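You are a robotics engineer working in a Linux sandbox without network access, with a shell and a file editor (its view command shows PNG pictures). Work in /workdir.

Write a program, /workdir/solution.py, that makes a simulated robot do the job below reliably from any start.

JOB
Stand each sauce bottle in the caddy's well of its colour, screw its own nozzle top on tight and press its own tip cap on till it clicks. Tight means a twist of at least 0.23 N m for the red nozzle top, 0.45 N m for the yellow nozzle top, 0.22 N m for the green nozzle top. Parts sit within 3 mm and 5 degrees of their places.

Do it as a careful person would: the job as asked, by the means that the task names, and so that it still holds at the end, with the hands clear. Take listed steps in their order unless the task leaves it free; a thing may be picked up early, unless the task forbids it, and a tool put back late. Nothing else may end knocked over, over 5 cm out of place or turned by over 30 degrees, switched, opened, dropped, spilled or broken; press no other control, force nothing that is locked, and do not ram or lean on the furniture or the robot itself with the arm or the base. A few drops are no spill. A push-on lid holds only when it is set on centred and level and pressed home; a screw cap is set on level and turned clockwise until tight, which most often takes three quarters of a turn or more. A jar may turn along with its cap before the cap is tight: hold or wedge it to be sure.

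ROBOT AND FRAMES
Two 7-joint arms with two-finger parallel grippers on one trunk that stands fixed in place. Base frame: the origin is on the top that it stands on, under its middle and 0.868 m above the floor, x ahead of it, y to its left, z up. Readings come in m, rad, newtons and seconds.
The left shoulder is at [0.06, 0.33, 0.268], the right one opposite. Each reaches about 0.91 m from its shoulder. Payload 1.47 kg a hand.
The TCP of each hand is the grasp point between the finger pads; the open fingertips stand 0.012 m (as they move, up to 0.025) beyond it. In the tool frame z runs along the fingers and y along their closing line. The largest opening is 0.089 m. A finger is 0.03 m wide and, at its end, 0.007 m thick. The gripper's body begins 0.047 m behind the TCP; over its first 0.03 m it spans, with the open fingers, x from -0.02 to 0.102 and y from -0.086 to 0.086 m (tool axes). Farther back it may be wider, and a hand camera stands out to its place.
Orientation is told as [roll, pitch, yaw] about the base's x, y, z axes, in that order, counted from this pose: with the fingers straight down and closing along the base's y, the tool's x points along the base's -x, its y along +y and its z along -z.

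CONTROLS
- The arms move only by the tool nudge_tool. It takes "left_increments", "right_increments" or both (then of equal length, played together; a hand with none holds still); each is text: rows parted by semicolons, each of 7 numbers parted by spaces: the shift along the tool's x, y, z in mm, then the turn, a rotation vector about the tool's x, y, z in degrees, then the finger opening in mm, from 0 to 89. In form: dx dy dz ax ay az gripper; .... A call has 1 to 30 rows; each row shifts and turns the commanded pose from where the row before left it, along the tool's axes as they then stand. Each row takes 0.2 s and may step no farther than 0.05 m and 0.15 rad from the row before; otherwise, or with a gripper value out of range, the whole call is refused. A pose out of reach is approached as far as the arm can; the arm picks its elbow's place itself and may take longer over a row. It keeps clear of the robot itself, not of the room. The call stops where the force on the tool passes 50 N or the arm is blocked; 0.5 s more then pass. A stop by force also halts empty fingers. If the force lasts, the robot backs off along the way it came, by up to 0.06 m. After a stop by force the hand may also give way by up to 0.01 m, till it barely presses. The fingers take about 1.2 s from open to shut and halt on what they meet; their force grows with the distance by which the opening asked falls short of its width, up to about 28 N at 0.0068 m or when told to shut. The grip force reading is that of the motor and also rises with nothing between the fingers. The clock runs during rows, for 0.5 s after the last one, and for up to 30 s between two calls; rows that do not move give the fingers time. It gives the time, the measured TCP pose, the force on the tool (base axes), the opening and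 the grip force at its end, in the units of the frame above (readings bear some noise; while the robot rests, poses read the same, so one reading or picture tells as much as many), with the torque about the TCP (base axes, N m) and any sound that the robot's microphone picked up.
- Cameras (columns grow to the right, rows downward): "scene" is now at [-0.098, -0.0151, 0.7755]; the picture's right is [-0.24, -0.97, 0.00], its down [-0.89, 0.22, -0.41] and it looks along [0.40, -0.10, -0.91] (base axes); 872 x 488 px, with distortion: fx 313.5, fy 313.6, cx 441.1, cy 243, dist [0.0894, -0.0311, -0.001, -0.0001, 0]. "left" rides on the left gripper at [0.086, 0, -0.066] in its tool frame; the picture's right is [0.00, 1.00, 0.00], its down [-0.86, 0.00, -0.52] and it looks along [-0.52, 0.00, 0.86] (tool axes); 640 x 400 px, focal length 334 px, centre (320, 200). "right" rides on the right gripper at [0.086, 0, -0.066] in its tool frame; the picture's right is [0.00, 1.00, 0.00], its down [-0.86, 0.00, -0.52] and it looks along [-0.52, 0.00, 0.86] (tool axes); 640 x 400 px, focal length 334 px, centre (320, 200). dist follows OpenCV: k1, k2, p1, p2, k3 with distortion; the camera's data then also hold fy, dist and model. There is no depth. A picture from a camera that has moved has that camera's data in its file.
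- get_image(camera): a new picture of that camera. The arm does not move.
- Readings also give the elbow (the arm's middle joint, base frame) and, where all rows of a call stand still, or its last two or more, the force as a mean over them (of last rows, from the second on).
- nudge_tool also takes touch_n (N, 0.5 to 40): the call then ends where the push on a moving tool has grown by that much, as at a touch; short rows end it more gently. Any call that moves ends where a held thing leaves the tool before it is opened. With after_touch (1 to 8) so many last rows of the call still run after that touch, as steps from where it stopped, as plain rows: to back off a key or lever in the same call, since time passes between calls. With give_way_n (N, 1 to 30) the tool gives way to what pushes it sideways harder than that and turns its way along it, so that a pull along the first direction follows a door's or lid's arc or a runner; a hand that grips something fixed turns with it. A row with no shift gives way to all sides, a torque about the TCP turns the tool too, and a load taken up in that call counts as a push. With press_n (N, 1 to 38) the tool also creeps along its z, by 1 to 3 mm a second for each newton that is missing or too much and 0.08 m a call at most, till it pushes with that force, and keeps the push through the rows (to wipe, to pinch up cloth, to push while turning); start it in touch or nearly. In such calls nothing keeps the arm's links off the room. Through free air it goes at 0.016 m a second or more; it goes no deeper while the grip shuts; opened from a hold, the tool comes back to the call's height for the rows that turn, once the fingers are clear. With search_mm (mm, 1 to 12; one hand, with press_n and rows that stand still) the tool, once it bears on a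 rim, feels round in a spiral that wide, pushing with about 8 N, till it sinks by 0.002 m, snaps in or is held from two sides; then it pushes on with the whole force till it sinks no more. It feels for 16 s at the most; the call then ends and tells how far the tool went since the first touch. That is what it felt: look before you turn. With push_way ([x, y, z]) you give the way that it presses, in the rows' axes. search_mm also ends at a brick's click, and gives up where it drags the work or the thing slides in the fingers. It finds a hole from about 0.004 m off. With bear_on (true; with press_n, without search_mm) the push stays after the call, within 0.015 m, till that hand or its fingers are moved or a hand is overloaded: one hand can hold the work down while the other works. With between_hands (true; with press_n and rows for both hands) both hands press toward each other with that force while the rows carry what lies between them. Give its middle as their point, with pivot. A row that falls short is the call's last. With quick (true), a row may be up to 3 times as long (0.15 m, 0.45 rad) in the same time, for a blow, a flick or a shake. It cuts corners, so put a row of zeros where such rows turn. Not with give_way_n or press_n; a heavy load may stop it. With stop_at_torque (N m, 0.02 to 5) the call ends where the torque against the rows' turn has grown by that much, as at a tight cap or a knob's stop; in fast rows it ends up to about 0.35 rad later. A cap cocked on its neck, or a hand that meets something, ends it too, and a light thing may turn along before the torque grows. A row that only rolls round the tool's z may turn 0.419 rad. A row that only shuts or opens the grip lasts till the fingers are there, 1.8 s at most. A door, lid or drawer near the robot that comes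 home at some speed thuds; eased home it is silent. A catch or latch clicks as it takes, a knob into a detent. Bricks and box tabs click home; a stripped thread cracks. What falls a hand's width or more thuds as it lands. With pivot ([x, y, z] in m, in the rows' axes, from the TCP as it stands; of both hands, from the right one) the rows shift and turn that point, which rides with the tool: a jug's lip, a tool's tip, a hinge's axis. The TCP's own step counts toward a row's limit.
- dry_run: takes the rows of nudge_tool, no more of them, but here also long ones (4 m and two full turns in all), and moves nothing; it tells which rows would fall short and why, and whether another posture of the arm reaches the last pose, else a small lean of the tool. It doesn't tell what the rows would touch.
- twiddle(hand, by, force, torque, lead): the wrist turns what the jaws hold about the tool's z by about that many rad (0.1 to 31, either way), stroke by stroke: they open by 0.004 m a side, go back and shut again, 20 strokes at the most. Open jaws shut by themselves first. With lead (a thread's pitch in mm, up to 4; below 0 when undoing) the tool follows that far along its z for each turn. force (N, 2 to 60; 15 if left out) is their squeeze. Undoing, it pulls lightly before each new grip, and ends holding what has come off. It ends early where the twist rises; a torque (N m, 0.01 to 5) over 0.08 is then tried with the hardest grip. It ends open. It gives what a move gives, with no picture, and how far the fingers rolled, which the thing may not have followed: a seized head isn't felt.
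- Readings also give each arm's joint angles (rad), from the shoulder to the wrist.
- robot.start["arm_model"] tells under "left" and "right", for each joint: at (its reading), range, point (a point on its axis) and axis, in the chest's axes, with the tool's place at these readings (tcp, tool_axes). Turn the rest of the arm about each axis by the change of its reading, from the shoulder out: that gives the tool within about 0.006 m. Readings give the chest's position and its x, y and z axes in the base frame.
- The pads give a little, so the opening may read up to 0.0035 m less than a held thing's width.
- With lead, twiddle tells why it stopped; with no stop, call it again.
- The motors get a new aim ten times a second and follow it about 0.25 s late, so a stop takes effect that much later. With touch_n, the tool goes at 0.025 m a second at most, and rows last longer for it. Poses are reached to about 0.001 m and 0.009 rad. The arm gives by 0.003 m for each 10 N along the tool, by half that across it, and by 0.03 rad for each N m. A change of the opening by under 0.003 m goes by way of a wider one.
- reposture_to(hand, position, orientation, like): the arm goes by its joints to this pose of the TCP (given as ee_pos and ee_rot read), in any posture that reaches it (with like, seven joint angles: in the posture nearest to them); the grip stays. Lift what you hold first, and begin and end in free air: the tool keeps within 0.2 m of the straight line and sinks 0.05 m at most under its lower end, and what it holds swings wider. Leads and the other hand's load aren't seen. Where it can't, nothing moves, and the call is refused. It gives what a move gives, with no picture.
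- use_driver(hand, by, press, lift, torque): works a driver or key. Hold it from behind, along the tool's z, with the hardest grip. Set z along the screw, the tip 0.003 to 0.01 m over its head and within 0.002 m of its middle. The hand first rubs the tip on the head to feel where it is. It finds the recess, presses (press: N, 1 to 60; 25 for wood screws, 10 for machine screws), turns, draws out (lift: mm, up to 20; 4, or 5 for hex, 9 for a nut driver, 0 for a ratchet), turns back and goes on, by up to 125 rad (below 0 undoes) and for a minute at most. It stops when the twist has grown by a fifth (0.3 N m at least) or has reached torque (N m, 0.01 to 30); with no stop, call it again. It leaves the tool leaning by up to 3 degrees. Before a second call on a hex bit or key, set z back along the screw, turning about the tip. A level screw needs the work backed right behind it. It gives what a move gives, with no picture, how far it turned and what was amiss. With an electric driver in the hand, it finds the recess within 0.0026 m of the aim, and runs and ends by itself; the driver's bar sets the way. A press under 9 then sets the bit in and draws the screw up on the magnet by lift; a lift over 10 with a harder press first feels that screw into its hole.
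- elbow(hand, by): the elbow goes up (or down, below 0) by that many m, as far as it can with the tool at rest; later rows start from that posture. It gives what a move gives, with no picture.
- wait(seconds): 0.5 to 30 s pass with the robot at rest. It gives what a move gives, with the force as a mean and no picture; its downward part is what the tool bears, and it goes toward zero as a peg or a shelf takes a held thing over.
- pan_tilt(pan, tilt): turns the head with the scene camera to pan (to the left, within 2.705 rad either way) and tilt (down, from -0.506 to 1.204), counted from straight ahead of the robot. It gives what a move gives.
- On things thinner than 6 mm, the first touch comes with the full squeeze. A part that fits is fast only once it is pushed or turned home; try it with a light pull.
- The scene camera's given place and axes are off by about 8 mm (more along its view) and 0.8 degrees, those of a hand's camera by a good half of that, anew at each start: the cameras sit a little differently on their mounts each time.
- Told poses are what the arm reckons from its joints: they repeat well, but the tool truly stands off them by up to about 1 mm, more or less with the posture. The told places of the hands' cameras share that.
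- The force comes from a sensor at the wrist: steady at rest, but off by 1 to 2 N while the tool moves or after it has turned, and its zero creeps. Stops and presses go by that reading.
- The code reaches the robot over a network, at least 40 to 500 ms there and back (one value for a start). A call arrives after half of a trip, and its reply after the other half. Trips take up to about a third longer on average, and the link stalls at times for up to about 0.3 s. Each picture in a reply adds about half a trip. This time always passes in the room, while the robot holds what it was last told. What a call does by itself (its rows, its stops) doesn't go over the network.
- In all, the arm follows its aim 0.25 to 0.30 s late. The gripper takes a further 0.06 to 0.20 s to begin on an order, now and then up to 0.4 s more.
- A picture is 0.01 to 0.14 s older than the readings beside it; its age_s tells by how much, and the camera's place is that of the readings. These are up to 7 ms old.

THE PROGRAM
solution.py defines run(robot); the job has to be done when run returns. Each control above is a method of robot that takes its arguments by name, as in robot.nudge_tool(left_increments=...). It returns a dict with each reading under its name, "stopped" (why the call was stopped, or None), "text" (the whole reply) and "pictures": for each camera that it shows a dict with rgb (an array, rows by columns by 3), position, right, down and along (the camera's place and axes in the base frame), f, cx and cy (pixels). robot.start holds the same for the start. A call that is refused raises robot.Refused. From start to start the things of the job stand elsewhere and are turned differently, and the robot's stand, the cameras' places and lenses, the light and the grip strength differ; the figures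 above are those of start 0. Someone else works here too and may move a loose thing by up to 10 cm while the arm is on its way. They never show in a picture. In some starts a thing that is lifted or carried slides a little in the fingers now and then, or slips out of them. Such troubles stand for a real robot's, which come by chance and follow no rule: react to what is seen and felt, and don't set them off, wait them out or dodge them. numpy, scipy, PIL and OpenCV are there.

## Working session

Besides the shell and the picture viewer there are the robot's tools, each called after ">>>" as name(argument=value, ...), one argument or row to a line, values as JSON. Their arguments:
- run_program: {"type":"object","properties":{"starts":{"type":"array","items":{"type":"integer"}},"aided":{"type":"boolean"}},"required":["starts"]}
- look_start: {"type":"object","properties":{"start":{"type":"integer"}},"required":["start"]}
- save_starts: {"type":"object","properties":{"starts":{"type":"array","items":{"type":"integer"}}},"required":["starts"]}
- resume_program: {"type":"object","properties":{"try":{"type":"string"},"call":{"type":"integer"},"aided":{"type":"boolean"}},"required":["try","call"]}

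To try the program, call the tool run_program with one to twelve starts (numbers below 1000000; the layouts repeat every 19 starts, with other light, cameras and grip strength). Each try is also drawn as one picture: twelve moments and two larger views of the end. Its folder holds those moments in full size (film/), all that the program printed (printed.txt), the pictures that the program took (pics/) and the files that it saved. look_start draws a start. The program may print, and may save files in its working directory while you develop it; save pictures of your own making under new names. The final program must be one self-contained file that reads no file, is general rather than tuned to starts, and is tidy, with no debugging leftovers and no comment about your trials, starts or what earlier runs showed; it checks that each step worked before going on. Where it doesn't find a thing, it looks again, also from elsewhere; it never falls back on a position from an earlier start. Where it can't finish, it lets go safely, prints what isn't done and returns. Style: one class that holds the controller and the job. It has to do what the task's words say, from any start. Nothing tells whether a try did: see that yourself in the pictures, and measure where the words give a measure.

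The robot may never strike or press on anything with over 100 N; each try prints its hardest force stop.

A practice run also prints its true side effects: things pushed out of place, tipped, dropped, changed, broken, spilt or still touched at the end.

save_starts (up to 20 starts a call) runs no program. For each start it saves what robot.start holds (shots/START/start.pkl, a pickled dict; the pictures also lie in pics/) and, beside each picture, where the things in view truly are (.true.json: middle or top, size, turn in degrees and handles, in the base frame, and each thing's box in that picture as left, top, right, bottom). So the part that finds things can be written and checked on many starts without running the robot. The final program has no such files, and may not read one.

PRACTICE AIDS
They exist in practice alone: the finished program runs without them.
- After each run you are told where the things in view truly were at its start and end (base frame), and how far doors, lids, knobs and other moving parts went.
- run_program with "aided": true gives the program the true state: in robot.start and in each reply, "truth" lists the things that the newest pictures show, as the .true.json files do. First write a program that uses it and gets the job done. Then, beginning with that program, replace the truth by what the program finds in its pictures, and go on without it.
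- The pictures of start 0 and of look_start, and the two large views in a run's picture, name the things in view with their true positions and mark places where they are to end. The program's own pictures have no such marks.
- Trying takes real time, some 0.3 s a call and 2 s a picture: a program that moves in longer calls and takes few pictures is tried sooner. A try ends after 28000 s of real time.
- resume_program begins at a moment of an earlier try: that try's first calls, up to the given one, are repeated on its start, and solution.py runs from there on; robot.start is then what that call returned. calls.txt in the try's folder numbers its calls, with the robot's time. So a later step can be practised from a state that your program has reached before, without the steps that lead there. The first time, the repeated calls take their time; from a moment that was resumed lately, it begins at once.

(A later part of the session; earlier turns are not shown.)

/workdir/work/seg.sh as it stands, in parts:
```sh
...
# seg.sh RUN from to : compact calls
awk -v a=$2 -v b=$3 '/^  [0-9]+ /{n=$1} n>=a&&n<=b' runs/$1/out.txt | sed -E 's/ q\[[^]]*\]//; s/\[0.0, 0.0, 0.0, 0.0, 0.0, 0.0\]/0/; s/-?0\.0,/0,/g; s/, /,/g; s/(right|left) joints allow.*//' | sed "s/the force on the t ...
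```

>>> run_program(
  starts=[100,101,102,103,104,105,106,107,108,109,110,111],
  aided=false,
)

```text
start 100: the program ran to its end; ended at 1051 s after 546 calls; force stops 0; side effects: none; picture: runs/030_start100/film.png
truly, at the start (base frame, m): red sauce bottle middle [0.136, -0.185, 0.073], turned 6.0 degrees; yellow sauce bottle middle [0.318, 0.096, 0.073], turned -12.0 degrees; green sauce bottle middle [0.161, 0.13, 0.073], turned 33.0 degrees; red nozzle top middle [0.188, -0.058, 0.025], turned 81.0 degrees; red tip cap middle [0.167, -0.314, 0.011], turned 45.0 degrees; yellow nozzle top middle [0.213, -0.569, 0.025], turned 37.0 degrees; yellow tip cap middle [0.201, -0.264, 0.011], turned 7.0 degrees; green nozzle top middle [0.273, -0.705, 0.025], turned 123.0 degrees; green tip cap middle [0.265, -0.448, 0.011], turned 140.0 degrees; fork middle [0.498, -0.134, 0.022], turned 20.0 degrees; fork middle [0.59, -0.021, 0.025], turned 68.0 degrees; fork middle [0.641, -0.002, 0.022], turned 144.0 degrees; large wooden board middle [0.605, -0.163, 0.006], turned -90.0 degrees; fork middle [0.658, -0.125, 0.022], turned -34.0 degrees; slotted spoon middle [0.53, -0.247, 0.022], turned -105.0 degrees; bottle caddy middle [0.285, -0.23, 0.026], turned -90.0 degrees
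truly, at the end (base frame, m): red sauce bottle middle [0.284, -0.142, 0.08], turned 9.0 degrees; yellow sauce bottle middle [0.286, -0.229, 0.08], turned -25.0 degrees; green sauce bottle middle [0.286, -0.317, 0.08], turned 13.0 degrees; red nozzle top middle [0.284, -0.142, 0.162], turned 75.0 degrees; red tip cap middle [0.284, -0.142, 0.182], turned 13.0 degrees; yellow nozzle top middle [0.286, -0.229, 0.162], turned -160.0 degrees; yellow tip cap middle [0.286, -0.229, 0.182], turned -7.0 degrees; green nozzle top middle [0.286, -0.317, 0.162], turned 108.0 degrees; green tip cap middle [0.286, -0.317, 0.182], turned -176.0 degrees
The green nozzle top took a twist of 0.40 N m.
The yellow nozzle top took a twist of 0.72 N m.
The red nozzle top took a twist of 0.41 N m.
All done.

start 101: the program ran to its end; ended at 903 s after 513 calls; force stops 0; side effects: none; picture: runs/030_start101/film.png
truly, at the start (base frame, m): red sauce bottle middle [0.138, -0.244, 0.073], turned 5.0 degrees; yellow sauce bottle middle [0.208, 0.068, 0.073], turned -11.0 degrees; green sauce bottle middle [0.263, 0.151, 0.073], turned -50.0 degrees; red nozzle top middle [0.149, -0.087, 0.025], turned -161.0 degrees; red tip cap middle [0.168, -0.484, 0.011], turned -26.0 degrees; yellow nozzle top middle [0.253, -0.596, 0.025], turned 168.0 degrees; green nozzle top middle [0.356, -0.597, 0.025], turned 125.0 degrees; green tip cap middle [0.304, -0.505, 0.011], turned 32.0 degrees; fork middle [0.59, -0.021, 0.025], turned 68.0 degrees; fork middle [0.641, -0.002, 0.022], turned 144.0 degrees; fork middle [0.498, -0.134, 0.022], turned 20.0 degrees; fork middle [0.658, -0.125, 0.022], turned -34.0 degrees; large wooden board middle [0.605, -0.163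, 0.006], turned -90.0 degrees; spoon middle [0.678, -0.172, 0.018], turned -15.0 degrees; slotted spoon middle [0.53, -0.247, 0.022], turned -105.0 degrees; bottle caddy middle [0.285, -0.23, 0.026], turned -90.0 degrees
truly, at the end (base frame, m): red sauce bottle middle [0.287, -0.144, 0.08], turned 24.0 degrees; yellow sauce bottle middle [0.285, -0.232, 0.08], turned 96.0 degrees; green sauce bottle middle [0.284, -0.319, 0.08], turned -5.0 degrees; red nozzle top middle [0.287, -0.144, 0.162], turned 166.0 degrees; red tip cap middle [0.287, -0.144, 0.182], turned -56.0 degrees; yellow nozzle top middle [0.285, -0.232, 0.162], turned 150.0 degrees; yellow tip cap middle [0.285, -0.232, 0.182], turned 83.0 degrees; green nozzle top middle [0.284, -0.319, 0.162], turned 156.0 degrees; green tip cap middle [0.284, -0.319, 0.182], turned 47.0 degrees
The green nozzle top took a twist of 0.36 N m.
The yellow nozzle top took a twist of 0.68 N m.
The red nozzle top took a twist of 0.38 N m.
All done.

start 102: the program ran to its end; ended at 1005 s after 485 calls; force stops 0; side effects: none; picture: runs/030_start102/film.png
truly, at the start (base frame, m): red sauce bottle middle [0.333, -0.523, 0.073], turned -81.0 degrees; yellow sauce bottle middle [0.081, -0.077, 0.073], turned 15.0 degrees; green sauce bottle middle [0.19, -0.09, 0.073], turned -179.0 degrees; red nozzle top middle [0.286, -0.116, 0.025], turned -48.0 degrees; red tip cap middle [0.177, -0.418, 0.011], turned -24.0 degrees; yellow nozzle top middle [0.132, -0.747, 0.025], turned -53.0 degrees; yellow tip cap middle [0.216, 0.032, 0.011], turned -136.0 degrees; green nozzle top middle [0.183, -0.591, 0.025], turned 167.0 degrees; green tip cap middle [0.264, -0.592, 0.011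], turned -174.0 degrees; fork middle [0.59, -0.121, 0.025], turned 68.0 degrees; fork middle [0.641, -0.102, 0.022], turned 144.0 degrees; fork middle [0.498, -0.234, 0.022], turned 20.0 degrees; fork middle [0.658, -0.225, 0.022], turned -34.0 degrees; large wooden board middle [0.605, -0.263, 0.006], turned -90.0 degrees
truly, at the end (base frame, m): red sauce bottle middle [0.286, -0.241, 0.08], turned -126.0 degrees; yellow sauce bottle middle [0.286, -0.328, 0.08], turned -51.0 degrees; green sauce bottle middle [0.285, -0.417, 0.08], turned 111.0 degrees; red nozzle top middle [0.286, -0.241, 0.162], turned 4.0 degrees; red tip cap middle [0.286, -0.241, 0.182], turned -39.0 degrees; yellow nozzle top middle [0.286, -0.328, 0.162], turned 86.0 degrees; yellow tip cap middle [0.286, -0.328, 0.182], turned -105.0 degrees; green nozzle top middle [0.285, -0.417, 0.162], turned 149.0 degrees; green tip cap middle [0.285, -0.417, 0.182], turned -143.0 degrees
The green nozzle top took a twist of 0.37 N m.
The yellow nozzle top took a twist of 0.71 N m.
The red nozzle top took a twist of 0.41 N m.
All done.

start 103: the program ran to its end; ended at 1115 s after 540 calls; force stops 0; side effects: none; picture: runs/030_start103/film.png
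truly, at the start (base frame, m): red sauce bottle middle [0.307, -0.461, 0.073], turned -93.0 degrees; yellow sauce bottle middle [0.288, -0.049, 0.073], turned 116.0 degrees; green sauce bottle middle [0.187, -0.216, 0.073], turned -26.0 degrees; red nozzle top middle [0.087, 0.064, 0.025], turned 10.0 degrees; red tip cap middle [0.249, -0.546, 0.011], turned 124.0 degrees; yellow nozzle top middle [0.337, -0.6, 0.025], turned -18.0 degrees; yellow tip cap middle [0.192, -0.126, 0.011], turned -151.0 degrees; green nozzle top middle [0.182, -0.329, 0.025], turned 21.0 degrees; green tip cap middle [0.191, -0.44, 0.011], turned -35.0 degrees; fork middle [0.498, -0.184, 0.022], turned 20.0 degrees; fork middle [0.59, -0.071, 0.025], turned 68.0 degrees; fork middle [0.641, -0.052, 0.022], turned 144.0 degrees; large wooden board middle [0.605, -0.213, 0.006], turned -90.0 degrees; fork middle [0.658, -0.175, 0.022], turned -34.0 degrees; slotted spoon middle [0.53, -0.297, 0.022], turned -105.0 degrees; bottle caddy middle [0.285, -0.28, 0.026], turned -90.0 degrees
truly, at the end (base frame, m): red sauce bottle middle [0.286, -0.192, 0.08], turned 7.0 degrees; yellow sauce bottle middle [0.287, -0.279, 0.08], turned 42.0 degrees; green sauce bottle middle [0.284, -0.367, 0.08], turned 3.0 degrees; red nozzle top middle [0.286, -0.192, 0.162], turned 53.0 degrees; red tip cap middle [0.286, -0.192, 0.182], turned 166.0 degrees; yellow nozzle top middle [0.287, -0.279, 0.162], turned 52.0 degrees; yellow tip cap middle [0.287, -0.279, 0.182], turned 148.0 degrees; green nozzle top middle [0.284, -0.367, 0.162], turned -38.0 degrees; green tip cap middle [0.284, -0.367, 0.182], turned 38.0 degrees
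The green nozzle top took a twist of 0.36 N m.
The yellow nozzle top took a twist of 0.74 N m.
The red nozzle top took a twist of 0.41 N m.
All done.

start 104: the program ran to its end; ended at 937 s after 553 calls; force stops 0; side effects: none; picture: runs/030_start104/film.png
truly, at the start (base frame, m): red sauce bottle middle [0.31, -0.425, 0.073], turned -98.0 degrees; yellow sauce bottle middle [0.07, -0.12, 0.073], turned 79.0 degrees; green sauce bottle middle [0.16, -0.153, 0.073], turned -96.0 degrees; red nozzle top middle [0.132, 0.068, 0.025], turned -57.0 degrees; red tip cap middle [0.368, -0.547, 0.011], turned -102.0 degrees; yellow nozzle top middle [0.144, -0.239, 0.025], turned -45.0 degrees; yellow tip cap middle [0.176, -0.059, 0.011], turned -140.0 degrees; green nozzle top middle [0.297, -0.636, 0.025], turned 66.0 degrees; green tip cap middle [0.176, -0.37, 0.011], turned 174.0 degrees; fork middle [0.498, -0.134, 0.022], turned 20.0 degrees; fork middle [0.59, -0.021, 0.025], turned 68.0 degrees; bottle caddy middle [0.285, -0.23, 0.026], turned -90.0 degrees; fork middle [0.641, -0.002, 0.022], turned 144.0 degrees; large wooden board middle [0.605, -0.163, 0.006], turned -90.0 degrees; slotted spoon middle [0.53, -0.247, 0.022], turned -105.0 degrees; fork middle [0.658, -0.125, 0.022], turned -34.0 degrees
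truly, at the end (base frame, m): red sauce bottle middle [0.286, -0.14, 0.08], turned -17.0 degrees; yellow sauce bottle middle [0.286, -0.228, 0.08], turned 85.0 degrees; green sauce bottle middle [0.286, -0.316, 0.08], turned -94.0 degrees; red nozzle top middle [0.286, -0.14, 0.162], turned -4.0 degrees; red tip cap middle [0.286, -0.14, 0.182], turned -59.0 degrees; yellow nozzle top middle [0.286, -0.228, 0.162], turned 108.0 degrees; yellow tip cap middle [0.286, -0.228, 0.182], turned -154.0 degrees; green nozzle top middle [0.286, -0.316, 0.162], turned 76.0 degrees; green tip cap middle [0.286, -0.316, 0.182], turned -157.0 degrees
The green nozzle top took a twist of 0.37 N m.
The yellow nozzle top took a twist of 0.70 N m.
The red nozzle top took a twist of 0.39 N m.
All done.

start 105: the program ran to its end; ended at 929 s after 492 calls; force stops 0; side effects: none; picture: runs/030_start105/film.png
truly, at the start (base frame, m): red sauce bottle middle [0.178, -0.214, 0.073], turned -51.0 degrees; yellow sauce bottle middle [0.134, -0.032, 0.073], turned -131.0 degrees; green sauce bottle middle [0.232, -0.025, 0.073], turned 20.0 degrees; red nozzle top middle [0.316, -0.03, 0.025], turned 36.0 degrees; red tip cap middle [0.295, -0.541, 0.011], turned -97.0 degrees; yellow nozzle top middle [0.147, -0.623, 0.025], turned 160.0 degrees; yellow tip cap middle [0.163, 0.065, 0.011], turned -145.0 degrees; green nozzle top middle [0.391, -0.527, 0.025], turned -61.0 degrees; green tip cap middle [0.211, -0.336, 0.011], turned -75.0 degrees; fork middle [0.498, -0.134, 0.022], turned 20.0 degrees; fork middle [0.59, -0.021, 0.025], turned 68.0 degrees; large wooden board middle [0.604, -0.163, 0.006], turned -90.0 degrees; fork middle [0.641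, -0.002, 0.022], turned 144.0 degrees; slotted spoon middle [0.53, -0.247, 0.022], turned -105.0 degrees; fork middle [0.658, -0.125, 0.022], turned -34.0 degrees; bottle caddy middle [0.285, -0.23, 0.026], turned -90.0 degrees
truly, at the end (base frame, m): red sauce bottle middle [0.286, -0.142, 0.08], turned -55.0 degrees; yellow sauce bottle middle [0.287, -0.23, 0.08], turned -111.0 degrees; green sauce bottle middle [0.286, -0.318, 0.08], turned 65.0 degrees; red nozzle top middle [0.286, -0.142, 0.162], turned 101.0 degrees; red tip cap middle [0.286, -0.142, 0.182], turned -38.0 degrees; yellow nozzle top middle [0.287, -0.23, 0.162], turned -82.0 degrees; yellow tip cap middle [0.287, -0.23, 0.182], turned -160.0 degrees; green nozzle top middle [0.286, -0.318, 0.162], turned -10.0 degrees; green tip cap middle [0.286, -0.318, 0.182], turned -151.0 degrees
The green nozzle top took a twist of 0.37 N m.
The yellow nozzle top took a twist of 0.72 N m.
The red nozzle top took a twist of 0.38 N m.
All done.

start 106: the program ran to its end; ended at 895 s after 489 calls; force stops 0; side effects: none; picture: runs/030_start106/film.png
truly, at the start (base frame, m): red sauce bottle middle [0.171, -0.207, 0.073], turned 134.0 degrees; yellow sauce bottle middle [0.148, -0.118, 0.073], turned 71.0 degrees; green sauce bottle middle [0.331, 0.064, 0.073], turned 104.0 degrees; red nozzle top middle [0.233, 0.037, 0.025], turned 164.0 degrees; red tip cap middle [0.188, -0.524, 0.011], turned -21.0 degrees; yellow nozzle top middle [0.259, -0.685, 0.025], turned -136.0 degrees; yellow tip cap middle [0.233, 0.185, 0.011], turned 52.0 degrees; green nozzle top middle [0.309, -0.504, 0.025], turned -151.0 degrees; fork middle [0.498, -0.134, 0.022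], turned 20.0 degrees; fork middle [0.59, -0.021, 0.025], turned 68.0 degrees; fork middle [0.641, -0.002, 0.022], turned 144.0 degrees; large wooden board middle [0.604, -0.163, 0.006], turned -90.0 degrees; fork middle [0.658, -0.125, 0.022], turned -34.0 degrees; slotted spoon middle [0.53, -0.247, 0.022], turned -105.0 degrees; bottle caddy middle [0.285, -0.23, 0.026], turned -90.0 degrees; spoon middle [0.678, -0.172, 0.018], turned -15.0 degrees
truly, at the end (base frame, m): red sauce bottle middle [0.287, -0.144, 0.08], turned 135.0 degrees; yellow sauce bottle middle [0.284, -0.232, 0.08], turned 40.0 degrees; green sauce bottle middle [0.286, -0.319, 0.08], turned 109.0 degrees; red nozzle top middle [0.287, -0.144, 0.162], turned -178.0 degrees; red tip cap middle [0.287, -0.144, 0.182], turned 69.0 degrees; yellow nozzle top middle [0.284, -0.232, 0.162], turned -143.0 degrees; yellow tip cap middle [0.284, -0.232, 0.182], turned 13.0 degrees; green nozzle top middle [0.286, -0.319, 0.162], turned -155.0 degrees; green tip cap middle [0.286, -0.319, 0.182], turned 101.0 degrees
The green nozzle top took a twist of 0.39 N m.
The yellow nozzle top took a twist of 0.72 N m.
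The red nozzle top took a twist of 0.40 N m.
All done.

start 107: the program ran to its end; ended at 1110 s after 529 calls; force stops 0; side effects: none; picture: runs/030_start107/film.png
truly, at the start (base frame, m): red sauce bottle middle [0.327, -0.437, 0.073], turned -108.0 degrees; yellow sauce bottle middle [0.328, -0.015, 0.073], turned 87.0 degrees; green sauce bottle middle [0.149, -0.265, 0.073], turned -78.0 degrees; red nozzle top middle [0.146, 0.069, 0.025], turned 61.0 degrees; red tip cap middle [0.345, -0.515, 0.011], turned -174.0 degrees; yellow nozzle top middle [0.168, -0.339, 0.025], turned -94.0 degrees; yellow tip cap middle [0.296, 0.087, 0.011], turned 17.0 degrees; slotted spoon middle [0.53, -0.247, 0.022], turned -105.0 degrees; fork middle [0.498, -0.134, 0.022], turned 20.0 degrees; fork middle [0.59, -0.021, 0.025], turned 68.0 degrees; large wooden board middle [0.605, -0.163, 0.006], turned -90.0 degrees; fork middle [0.641, -0.002, 0.022], turned 144.0 degrees; spoon middle [0.678, -0.172, 0.018], turned -15.0 degrees; fork middle [0.658, -0.125, 0.022], turned -34.0 degrees; bottle caddy middle [0.285, -0.23, 0.026], turned -90.0 degrees
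truly, at the end (base frame, m): red sauce bottle middle [0.284, -0.142, 0.08], turned -42.0 degrees; yellow sauce bottle middle [0.284, -0.23, 0.08], turned 57.0 degrees; green sauce bottle middle [0.287, -0.317, 0.08], turned -48.0 degrees; red nozzle top middle [0.284, -0.142, 0.162], turned 102.0 degrees; red tip cap middle [0.284, -0.142, 0.182], turned -115.0 degrees; yellow nozzle top middle [0.284, -0.23, 0.162], turned -110.0 degrees; yellow tip cap middle [0.284, -0.23, 0.182], turned 18.0 degrees; green nozzle top middle [0.287, -0.317, 0.162], turned 38.0 degrees; green tip cap middle [0.287, -0.317, 0.182], turned -67.0 degrees
The green nozzle top took a twist of 0.36 N m.
The yellow nozzle top took a twist of 0.69 N m.
The red nozzle top took a twist of 0.38 N m.
All done.

start 108: the program ran to its end; ended at 908 s after 499 calls; force stops 0; side effects: none; picture: runs/030_start108/film.png
truly, at the start (base frame, m): red sauce bottle middle [0.171, -0.337, 0.073], turned -126.0 degrees; yellow sauce bottle middle [0.336, 0.128, 0.073], turned -93.0 degrees; green sauce bottle middle [0.132, -0.141, 0.073], turned -56.0 degrees; red nozzle top middle [0.174, 0.088, 0.025], turned 115.0 degrees; red tip cap middle [0.316, -0.569, 0.011], turned -102.0 degrees; yellow nozzle top middle [0.352, -0.508, 0.025], turned -167.0 degrees; yellow tip cap middle [0.168, 0.001, 0.011], turned -25.0 degrees; green tip cap middle [0.225, -0.445, 0.011], turned -126.0 degrees; slotted spoon middle [0.53, -0.197, 0.022], turned -105.0 degrees; fork middle [0.498, -0.084, 0.022], turned 20.0 degrees; bottle caddy middle [0.285, -0.18, 0.026], turned -90.0 degrees; fork middle [0.59, 0.029, 0.025], turned 68.0 degrees; large wooden board middle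 [0.605, -0.113, 0.006], turned -90.0 degrees; spoon middle [0.678, -0.122, 0.018], turned -15.0 degrees; fork middle [0.641, 0.048, 0.022], turned 144.0 degrees; fork middle [0.658, -0.075, 0.022], turned -34.0 degrees
truly, at the end (base frame, m): red sauce bottle middle [0.286, -0.09, 0.08], turned -23.0 degrees; yellow sauce bottle middle [0.285, -0.179, 0.08], turned -99.0 degrees; green sauce bottle middle [0.285, -0.267, 0.08], turned -103.0 degrees; red nozzle top middle [0.286, -0.09, 0.162], turned 167.0 degrees; red tip cap middle [0.286, -0.09, 0.182], turned 3.0 degrees; yellow nozzle top middle [0.285, -0.179, 0.162], turned -118.0 degrees; yellow tip cap middle [0.285, -0.179, 0.182], turned -70.0 degrees; green nozzle top middle [0.285, -0.267, 0.162], turned 171.0 degrees; green tip cap middle [0.285, -0.267, 0.182], turned -66.0 degrees
The green nozzle top took a twist of 0.39 N m.
The yellow nozzle top took a twist of 0.70 N m.
The red nozzle top took a twist of 0.38 N m.
All done.

start 109: the program ran to its end; ended at 867 s after 481 calls; force stops 0; side effects: none; picture: runs/030_start109/film.png
truly, at the start (base frame, m): red sauce bottle middle [0.217, -0.414, 0.073], turned 115.0 degrees; yellow sauce bottle middle [0.128, 0.091, 0.073], turned 68.0 degrees; green sauce bottle middle [0.084, -0.068, 0.073], turned -69.0 degrees; red nozzle top middle [0.251, 0.007, 0.025], turned -109.0 degrees; red tip cap middle [0.157, -0.255, 0.011], turned -106.0 degrees; yellow nozzle top middle [0.239, -0.539, 0.025], turned -144.0 degrees; yellow tip cap middle [0.153, -0.025, 0.011], turned -18.0 degrees; green nozzle top middle [0.122, -0.476, 0.025], turned 12.0 degrees; green tip cap middle [0.116, -0.627, 0.011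], turned -107.0 degrees; fork middle [0.59, -0.021, 0.025], turned 68.0 degrees; fork middle [0.498, -0.134, 0.022], turned 20.0 degrees; fork middle [0.641, -0.002, 0.022], turned 144.0 degrees; large wooden board middle [0.604, -0.163, 0.006], turned -90.0 degrees; fork middle [0.658, -0.125, 0.022], turned -34.0 degrees; slotted spoon middle [0.53, -0.247, 0.022], turned -105.0 degrees; bottle caddy middle [0.285, -0.23, 0.026], turned -90.0 degrees
truly, at the end (base frame, m): red sauce bottle middle [0.287, -0.142, 0.08], turned -124.0 degrees; yellow sauce bottle middle [0.286, -0.231, 0.08], turned -20.0 degrees; green sauce bottle middle [0.284, -0.319, 0.08], turned -174.0 degrees; red nozzle top middle [0.287, -0.142, 0.162], turned -57.0 degrees; red tip cap middle [0.287, -0.142, 0.182], turned -77.0 degrees; yellow nozzle top middle [0.286, -0.231, 0.162], turned 29.0 degrees; yellow tip cap middle [0.286, -0.231, 0.182], turned -48.0 degrees; green nozzle top middle [0.284, -0.319, 0.162], turned 55.0 degrees; green tip cap middle [0.284, -0.319, 0.182], turned -21.0 degrees
truly, parts that move: right bench cupboard door turns from 0 (shut) to 108 (open) degrees: 0 at the start, 0 to 0 on the way, 0 at the end; left bench cupboard door turns from 0 (shut) to 108 (open) degrees: 0 at the start, 0 to 0 on the way, 0 at the end
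The green nozzle top took a twist of 0.36 N m.
The yellow nozzle top took a twist of 0.69 N m.
The red nozzle top took a twist of 0.40 N m.
All done.

start 110: the program ran to its end; ended at 963 s after 557 calls; force stops 0; side effects: none; picture: runs/030_start110/film.png
truly, at the start (base frame, m): red sauce bottle middle [0.054, -0.198, 0.073], turned -103.0 degrees; yellow sauce bottle middle [0.248, 0.09, 0.073], turned 12.0 degrees; green sauce bottle middle [0.163, 0.098, 0.073], turned -176.0 degrees; red nozzle top middle [0.109, -0.123, 0.025], turned -176.0 degrees; red tip cap middle [0.116, -0.237, 0.011], turned 52.0 degrees; yellow nozzle top middle [0.216, -0.549, 0.025], turned -147.0 degrees; yellow tip cap middle [0.168, -0.073, 0.011], turned -168.0 degrees; green nozzle top middle [0.273, -0.644, 0.025], turned 162.0 degrees; green tip cap middle [0.218, -0.631, 0.011], turned 77.0 degrees; fork middle [0.448, -0.084, 0.022], turned 20.0 degrees; large wooden board middle [0.555, -0.113, 0.006], turned -90.0 degrees; fork middle [0.54, 0.029, 0.025], turned 68.0 degrees; slotted spoon middle [0.48, -0.197, 0.022], turned -105.0 degrees; fork middle [0.608, -0.075, 0.022], turned -34.0 degrees; fork middle [0.591, 0.048, 0.022], turned 144.0 degrees; spoon middle [0.628, -0.122, 0.018], turned -15.0 degrees
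truly, at the end (base frame, m): red sauce bottle middle [0.236, -0.091, 0.08], turned -57.0 degrees; yellow sauce bottle middle [0.236, -0.178, 0.08], turned 6.0 degrees; green sauce bottle middle [0.236, -0.266, 0.08], turned 163.0 degrees; red nozzle top middle [0.236, -0.091, 0.162], turned 161.0 degrees; red tip cap middle [0.236, -0.091, 0.182], turned 3.0 degrees; yellow nozzle top middle [0.236, -0.178, 0.162], turned -54.0 degrees; yellow tip cap middle [0.236, -0.178, 0.182], turned 172.0 degrees; green nozzle top middle [0.236, -0.266, 0.162], turned -173.0 degrees; green tip cap middle [0.236, -0.266, 0.182], turned -174.0 degrees
The green nozzle top took a twist of 0.59 N m.
The yellow nozzle top took a twist of 0.68 N m.
The red nozzle top took a twist of 0.84 N m.
All done.

start 111: the program ran to its end; ended at 893 s after 520 calls; force stops 0; side effects: none; picture: runs/030_start111/film.png
truly, at the start (base frame, m): red sauce bottle middle [0.249, -0.441, 0.073], turned 89.0 degrees; yellow sauce bottle middle [0.299, 0.0, 0.073], turned -164.0 degrees; green sauce bottle middle [0.167, -0.309, 0.073], turned 120.0 degrees; red nozzle top middle [0.088, 0.075, 0.025], turned -85.0 degrees; red tip cap middle [0.348, -0.417, 0.011], turned 148.0 degrees; yellow tip cap middle [0.294, 0.118, 0.011], turned 21.0 degrees; green tip cap middle [0.346, -0.609, 0.011], turned -123.0 degrees; fork middle [0.498, -0.134, 0.022], turned 20.0 degrees; slotted spoon middle [0.53, -0.247, 0.022], turned -105.0 degrees; fork middle [0.59, -0.021, 0.025], turned 68.0 degrees; bottle caddy middle [0.285, -0.23, 0.026], turned -90.0 degrees; fork middle [0.641, -0.002, 0.022], turned 144.0 degrees; large wooden board middle [0.605, -0.163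, 0.006], turned -90.0 degrees; fork middle [0.658, -0.125, 0.022], turned -34.0 degrees; spoon middle [0.678, -0.172, 0.018], turned -15.0 degrees
truly, at the end (base frame, m): red sauce bottle middle [0.285, -0.141, 0.08], turned 167.0 degrees; yellow sauce bottle middle [0.284, -0.231, 0.08], turned -162.0 degrees; green sauce bottle middle [0.284, -0.317, 0.08], turned 136.0 degrees; red nozzle top middle [0.285, -0.141, 0.162], turned -165.0 degrees; red tip cap middle [0.285, -0.141, 0.182], turned -152.0 degrees; yellow nozzle top middle [0.284, -0.231, 0.162], turned -2.0 degrees; yellow tip cap middle [0.284, -0.231, 0.182], turned 6.0 degrees; green nozzle top middle [0.284, -0.317, 0.162], turned 68.0 degrees; green tip cap middle [0.284, -0.317, 0.182], turned -109.0 degrees
The green nozzle top took a twist of 0.37 N m.
The yellow nozzle top took a twist of 0.71 N m.
The red nozzle top took a twist of 0.41 N m.
All done.
```

```bash
cd /workdir; cp src/job.py work/job_v8.py; ls runs/030_start110 | head; head -c 1500 runs/030_start110/calls.txt; echo; grep -c . runs/030_start110/calls.txt; grep -il "crack\|thud" runs/030_start*/calls.txt
```

```text
calls.txt
film
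film.png
pics
printed.txt
solution.py
1 2.3 s wait
2 2.4 s get_image
3 5.0 s reposture_to
4 7.0 s reposture_to
5 9.6 s reposture_to
6 11.2 s reposture_to
7 11.2 s dry_run
8 12.3 s wait
9 12.3 s get_image
10 16.2 s reposture_to
11 16.3 s dry_run
12 17.4 s wait
13 17.4 s get_image
14 19.7 s reposture_to
15 19.8 s dry_run
16 20.8 s wait
17 20.9 s get_image
18 23.6 s reposture_to
19 23.6 s dry_run
20 24.7 s wait
21 24.7 s get_image
22 27.5 s reposture_to
23 27.7 s dry_run
24 28.7 s wait
25 28.8 s get_image
26 36.3 s reposture_to
27 36.3 s dry_run
28 37.9 s nudge_tool
29 39.0 s wait
30 39.0 s get_image
31 41.5 s nudge_tool
32 42.5 s wait
33 42.6 s get_image
34 44.6 s nudge_tool
35 46.1 s nudge_tool
36 48.3 s nudge_tool
37 50.9 s reposture_to
38 52.3 s reposture_to
39 52.4 s dry_run
40 53.4 s wait
41 53.5 s get_image
42 56.5 s nudge_tool
43 59.3 s nudge_tool
44 60.5 s nudge_tool
45 62.7 s nudge_tool
46 67.4 s reposture_to
47 69.3 s reposture_to
48 69.3 s dry_run
49 70.8 s nudge_tool
50 71.8 s wait
51 71.9 s get_image
52 74.0 s nudge_tool
53 75.1 s wait
54 75.1 s get_image
55 78.5 s nudge_tool
56 80.4 s nudge_tool
57 82.6 s nudge_tool
58 84.8 s reposture_to
59 87.3 s reposture_to
60 89.2 s reposture_to
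61 89.3 s dry_run
62 90.4 s wait
63 90.4 s get_image
64 93.9 s nudge_tool
65 96.6 s nudge_tool
66 98.0 s nudge_tool
67 100.2 s nudge_tool
68 104.4 s reposture_to
69 106.2 s reposture_to
70 108.1 s reposture_to
71 108.2 s dry_run
72 109.6 s nudge_tool
73 110.7 s wait
74 110.7 s get_image
75 113.1 s nudge_tool
76 114.2 s wa
557
```

View /workdir/runs/030_start110/film.png

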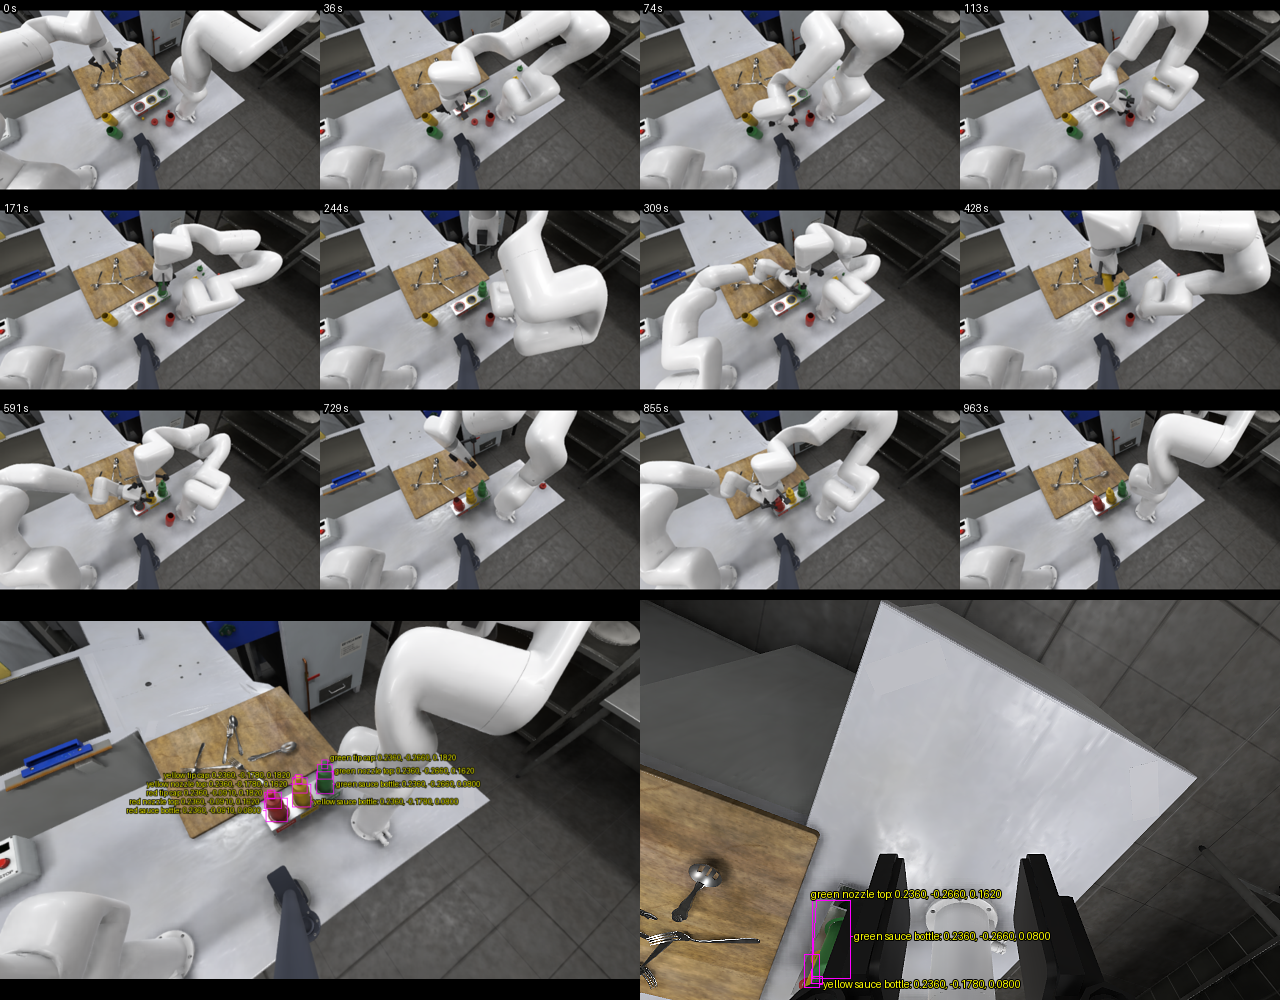

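```bash
cd /workdir && grep -h "took a twist" runs/02[4-9]_start*/printed.txt runs/030*/printed.txt | awk '{print $2,$9}' | sort | uniq -c | awk '{printf "%s:%s(%s) ",$2,$3,$1}'; echo; grep -l "took a twist of 0.[5-9]" runs/02*/printed.txt | head -0; for f in runs/02[4-9]_start*/out.txt; do grep -HE "(red|green) nozzle top took a twist of 0\.[5-9]" $f; done; grep -n "took a twist" runs/029_start83/out.txt; awk '/== tighten/{c++} c==1' runs/029_start83/out.txt | sed -n '14,50p' | sed -E 's/ q\[[^]]*\]//; s/(right|left) joints allow.*//' | cut -c1-300
```

```text
green:0.36(19) green:0.37(16) green:0.38(14) green:0.39(7) green:0.40(6) green:0.41(2) green:0.42(1) green:0.59(1) red:0.38(21) red:0.39(16) red:0.40(12) red:0.41(13) red:0.42(4) red:0.43(1) red:0.54(1) red:0.69(1) red:0.84(1) yellow:0.68(8) yellow:0.69(9) yellow:0.70(13) yellow:0.71(10) yellow:0.72(14) yellow:0.73(6) yellow:0.74(2) yellow:0.75(1) yellow:0.76(1) yellow:0.80(1) 
runs/024_start20/out.txt:##### The red nozzle top took a twist of 0.69 N m.
runs/024_start20/out.txt:##### The red nozzle top took a twist of 0.54 N m.
191:##### The green nozzle top took a twist of 0.38 N m.
331:##### The yellow nozzle top took a twist of 0.72 N m.
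500:##### The red nozzle top took a twist of 0.41 N m.
     measure well [ 0.2852 -0.4181] [0.285, -0.33, 0.026] ['green sauce bottle: err [-0.2 -0.5 -0.5] true [0.285, -0.419, 0.08] tilt 0', 'green nozzle top: err [ 0.5 -1.3  3. ] true [0.285, -0.419, 0.17] tilt 0'] [np.float64(0.84)]
  147 [254.3|498] l 2r [-0.1, 0.4, -0.9, 0.0, 0.0, 0.0] g0  -> [0.2902, -0.4126, 0.1053] [0.037, 1.419, 0.9] F[0.0, -0.1, 0.2] T[0.03, 0.0, 0.0] w0.0511 
  148 [255.4|500] l 2r [-0.1, 0.4, -0.9, 0.0, 0.0, 0.0] g0  -> [0.2903, -0.4113, 0.1055] [0.04, 1.419, 0.904] F[-0.1, 0.0, 0.2] T[0.02, 0.01, 0.01] w0.0511 
  150 pic right
     measure well [ 0.285 -0.418] [0.285, -0.33, 0.026] ['green sauce bottle: err [-0.3 -1.4 -0.5] true [0.285, -0.418, 0.08] tilt 0', 'green nozzle top: err [ 0.4 -3.2  4.8] true [0.285, -0.417, 0.17] tilt 0'] [np.float64(0.82)]
  151 [258.7|509] r 3r [1.1, 0.2, 54.2, 0.0, -0.3, -0.1] g56  -> [0.285, -0.4197, 0.1967] [0.0, -0.007, 1.569] F[-0.1, -0.4, 0.1] T[0.06, -0.02, 0.0] w0.0558 
  152 [260.4|513] r 5r [0.6, -0.4, 21.9, 0.0, 0.4, -0.1] g56 touch_n=5 -> [0.2853, -0.4204, 0.1745] [0.0, 0.005, 1.578] F[0.1, -0.2, 0.1] T[0.04, 0.01, 0.0] w0.0558 
  153 [262.5|517] r 1r [0.0, 0.0, 0.0, 0.0, 0.0, 0.0] g0  -> [0.2851, -0.4203, 0.1748] [0.002, 0.005, 1.578] F[-0.1, -0.4, 0.5] T[0.05, 0.04, 0.0] w0.0429 
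  154 [264.9|524] r 8r [0.0, 0.0, 0.6, 0.0, 0.0, 68.8] g0 stop_at_torque=0.15 -> [0.2845, -0.4195, 0.1741] [0.007, 0.007, 0.377] F[-4.0, 5.2, 3.1] T[0.13, 0.18, 0.05] w0.0429 
  155 [270.2|538] r 7r [0.0, 0.0, 0.0, 0.0, 0.0, -68.4] g0  -> [0.2853, -0.4204, 0.1738] [0.001, -0.002, 1.57] F[-0.3, -0.1, 0.0] T[0.0, 0.02, -0.01] w0.0425 
  156 [272.6|546] r 8r [0.0, 0.0, 0.6, 0.0, 0.0, 68.8] g0 stop_at_torque=0.15 -> [0.284, -0.4195, 0.173] [0.005, 0.0, 0.366] F[-3.8, 5.0, 3.3] T[0.15, 0.12, 0.06] w0.0425 
  157 [277.3|557] r 7r [0.0, 0.0, 0.0, 0.0, 0.0, -69.0] g0  -> [0.2853, -0.4202, 0.1733] [0.003, 0.002, 1.574] F[-0.7, -0.1, 0.3] T[0.01, 0.0, 0.01] w0.0429 
  158 [279.7|563] r 8r [0.0, 0.0, 0.6, 0.0, 0.0, 68.8] g0 stop_at_torque=0.15 -> [0.284, -0.4197, 0.1728] [0.007, 0.005, 0.375] F[-3.5, 5.0, 3.2] T[0.15, 0.2, 0.05] w0.0429 
  159 [285.0|574] r 7r [0.0, 0.0, 0.0, 0.0, 0.0, -68.5] g0  -> [0.2855, -0.4206, 0.1724] [0.002, 0.0, 1.567] F[-0.1, -0.1, 0.6] T[0.02, 0.02, -0.01] w0.0429 
  160 [287.3|583] r 8r [0.0, 0.0, 0.6, 0.0, 0.0, 68.8] g0 stop_at_torque=0.15 -> [0.2843, -0.4194, 0.1718] [0.005, 0.002, 0.37] F[-3.8, 4.6, 2.9] T[0.14, 0.14, 0.05] w0.0429 
  161 [292.3|599] r 7r [0.0, 0.0, 0.0, 0.0, 0.0, -68.8] g0  -> [0.2853, -0.4201, 0.1715] [0.003, 0.0, 1.574] F[-0.1, 0.1, 0.2] T[-0.02, 0.02, -0.01] w0.0429 
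  162 [294.6|607] r 8r [0.0, 0.0, 0.6, 0.0, 0.0, 68.8] g0 stop_at_torque=0.15 -> [0.2844, -0.4193, 0.1707] [0.005, 0.004, 0.372] F[-3.6, 5.3, 3.3] T[0.15, 0.18, 0.05] w0.0429 
  163 [299.5|619] r 7r [0.0, 0.0, 0.0, 0.0, 0.0, -68.7] g0  -> [0.2852, -0.4205, 0.1708] [0.0, -0.002, 1.576] F[-0.3, -0.2, 0.1] T[0.02, 0.0, -0.01] w0.0429 
  164 [301.9|627] r 8r [0.0, 0.0, 0.6, 0.0, 0.0, 68.8] g0 stop_at_torque=0.15 -> [0.2845, -0.4194, 0.1701] [0.005, 0.002, 0.373] F[-3.6, 4.5, 3.3] T[0.17, 0.17, 0.06] w0.0429 
  165 [306.8|641] r 7r [0.0, 0.0, 0.0, 0.0, 0.0, -68.6] g0  -> [0.2854, -0.4209, 0.17] [0.002, 0.002, 1.573] F[-0.2, 0.2, 0.3] T[-0.03, -0.01, 0.01] w0.0429 
  166 [309.2|650] r 8r [0.0, 0.0, 0.6, 0.0, 0.0, 68.8] g0 stop_at_torque=0.15 -> [0.2842, -0.4194, 0.1692] [0.005, 0.005, 0.369] F[-4.1, 4.9, 3.5] T[0.17, 0.14, 0.06] w0.0429 
  167 [314.1|662] r 7r [0.0, 0.0, 0.0, 0.0, 0.0, -68.9] g0  -> [0.285, -0.4205, 0.169] [-0.002, 0.0, 1.572] F[0.0, 0.0, 0.2] T[0.0, 0.02, 0.0] w0.0425 
  168 [316.4|674] r 8r [0.0, 0.0, 0.6, 0.0, 0.0, 68.8] g0 stop_at_torque=0.15 -> [0.284, -0.4192, 0.1683] [0.002, 0.005, 0.372] F[-4.1, 4.5, 3.6] T[0.13, 0.1, 0.05] w0.0425 
  169 [321.4|685] r 7r [0.0, 0.0, 0.0, 0.0, 0.0, -68.7] g0  -> [0.2852, -0.4207, 0.1687] [0.002, 0.0, 1.572] F[0.0, 0.0, 0.1] T[-0.01, 0.04, 0.0] w0.0429 
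  170 [323.7|693] r 8r [0.0, 0.0, 0.6, 0.0, 0.0, 68.8] g0 stop_at_torque=0.15 -> [0.2845, -0.4195, 0.1677] [0.007, 0.005, 0.37] F[-4.1, 4.8, 3.5] T[0.21, 0.1, 0.06] w0.0429 
  171 [329.0|706] r 7r [0.0, 0.0, 0.0, 0.0, 0.0, -68.8] g0  -> [0.2856, -0.4204, 0.1672] [0.002, 0.0, 1.576] F[-0.7, -0.2, 0.2] T[0.02, 0.0, -0.01] w0.0429 
  172 [330.8|711] r 8r [0.0, 0.0, 0.6, 0.0, 0.0, 68.8] g0 stop_at_torque=0.15 -> [0.2847, -0.4199, 0.1673] [0.001, 0.003, 1.037] F[-0.2, -0.3, 0.3] T[-0.04, 0.0, -0.22] w0.0429 STOP stopped in row 6 (right hand): the torque grew by the amount asked; the commanded pose is now the measured one
  173 [331.7|715] r 1r [0.0, 0.0, 0.0, 0.0, 0.0, 2.0] g0  -> [0.2846, -0.4197, 0.1673] [0.004, 0.002, 1.019] F[-0.6, 1.3, 0.5] T[0.04, 0.03, 0.22] w0.0429 
  174 [332.6|718] r 1r [0.0, 0.0, 0.0, 0.0, 0.0, 2.0] g0  -> [0.2843, -0.4196, 0.1673] [0.004, 0.002, 0.981] F[-0.6, 0.8, 0.6] T[0.02, 0.02, 0.26] w0.0429 
  175 [333.6|721] r 1r [0.0, 0.0, 0.0, 0.0, 0.0, 2.0] g0  -> [0.2844, -0.4197, 0.1673] [0.004, 0.002, 0.946] F[-1.5, 1.5, 0.7] T[-0.03, 0.01, 0.29] w0.0429 
  176 [334.5|724] r 1r [0.0, 0.0, 0.0, 0.0, 0.0, 2.0] g0  -> [0.2846, -0.4197, 0.1673] [0.005, 0.002, 0.916] F[-1.7, 2.3, 1.0] T[0.03, 0.04, 0.32] w0.0429 
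  177 [335.5|727] r 1r [0.0, 0.0, 0.0, 0.0, 0.0, 2.0] g0  -> [0.2845, -0.4194, 0.1672] [0.005, 0.002, 0.878] F[-1.5, 1.3, 0.7] T[-0.04, -0.02, 0.33] w0.0429 
  178 [336.4|730] r 1r [0.0, 0.0, 0.0, 0.0, 0.0, 2.0] g0  -> [0.2846, -0.4197, 0.1673] [0.007, 0.002, 0.846] F[-2.2, 2.6, 1.4] T[0.04, 0.06, 0.38] w0.0429 
##### The green nozzle top took a twist of 0.38 N m.
  179 [337.7|732] r 1r [0.0, 0.0, 0.0, 0.0, 0.0, 0.0] g56  -> [0.2846, -0.4196, 0.1672] [-0.002, 0.004, 0.837] F[0.3, 0.3, 0.6] T[-0.02, 0.05, 0.0] w0.0562 
  180 [340.3|736] r 9r [0.9, -0.5, -233.8, 0.0, 0.0, 0.0] g56  -> [0.2849, -0.4214, 0.401] [-0.002, 0.002, 0.837] F[0.2, -0.2, 0.2] T[0.04, 0.03, -0.01] w0.0562 
  181 [341.6|738] l 1r [0.0, 0.0, 0.0, 0.0, 0.0, 0.0] g74  -> [0.2914, -0.4112, 0.1055] [0.035, 1.419, 0.899] F[0.0, 0.0, 0.2] T[0.03, -0.03, -0.01] w0.0737 
```

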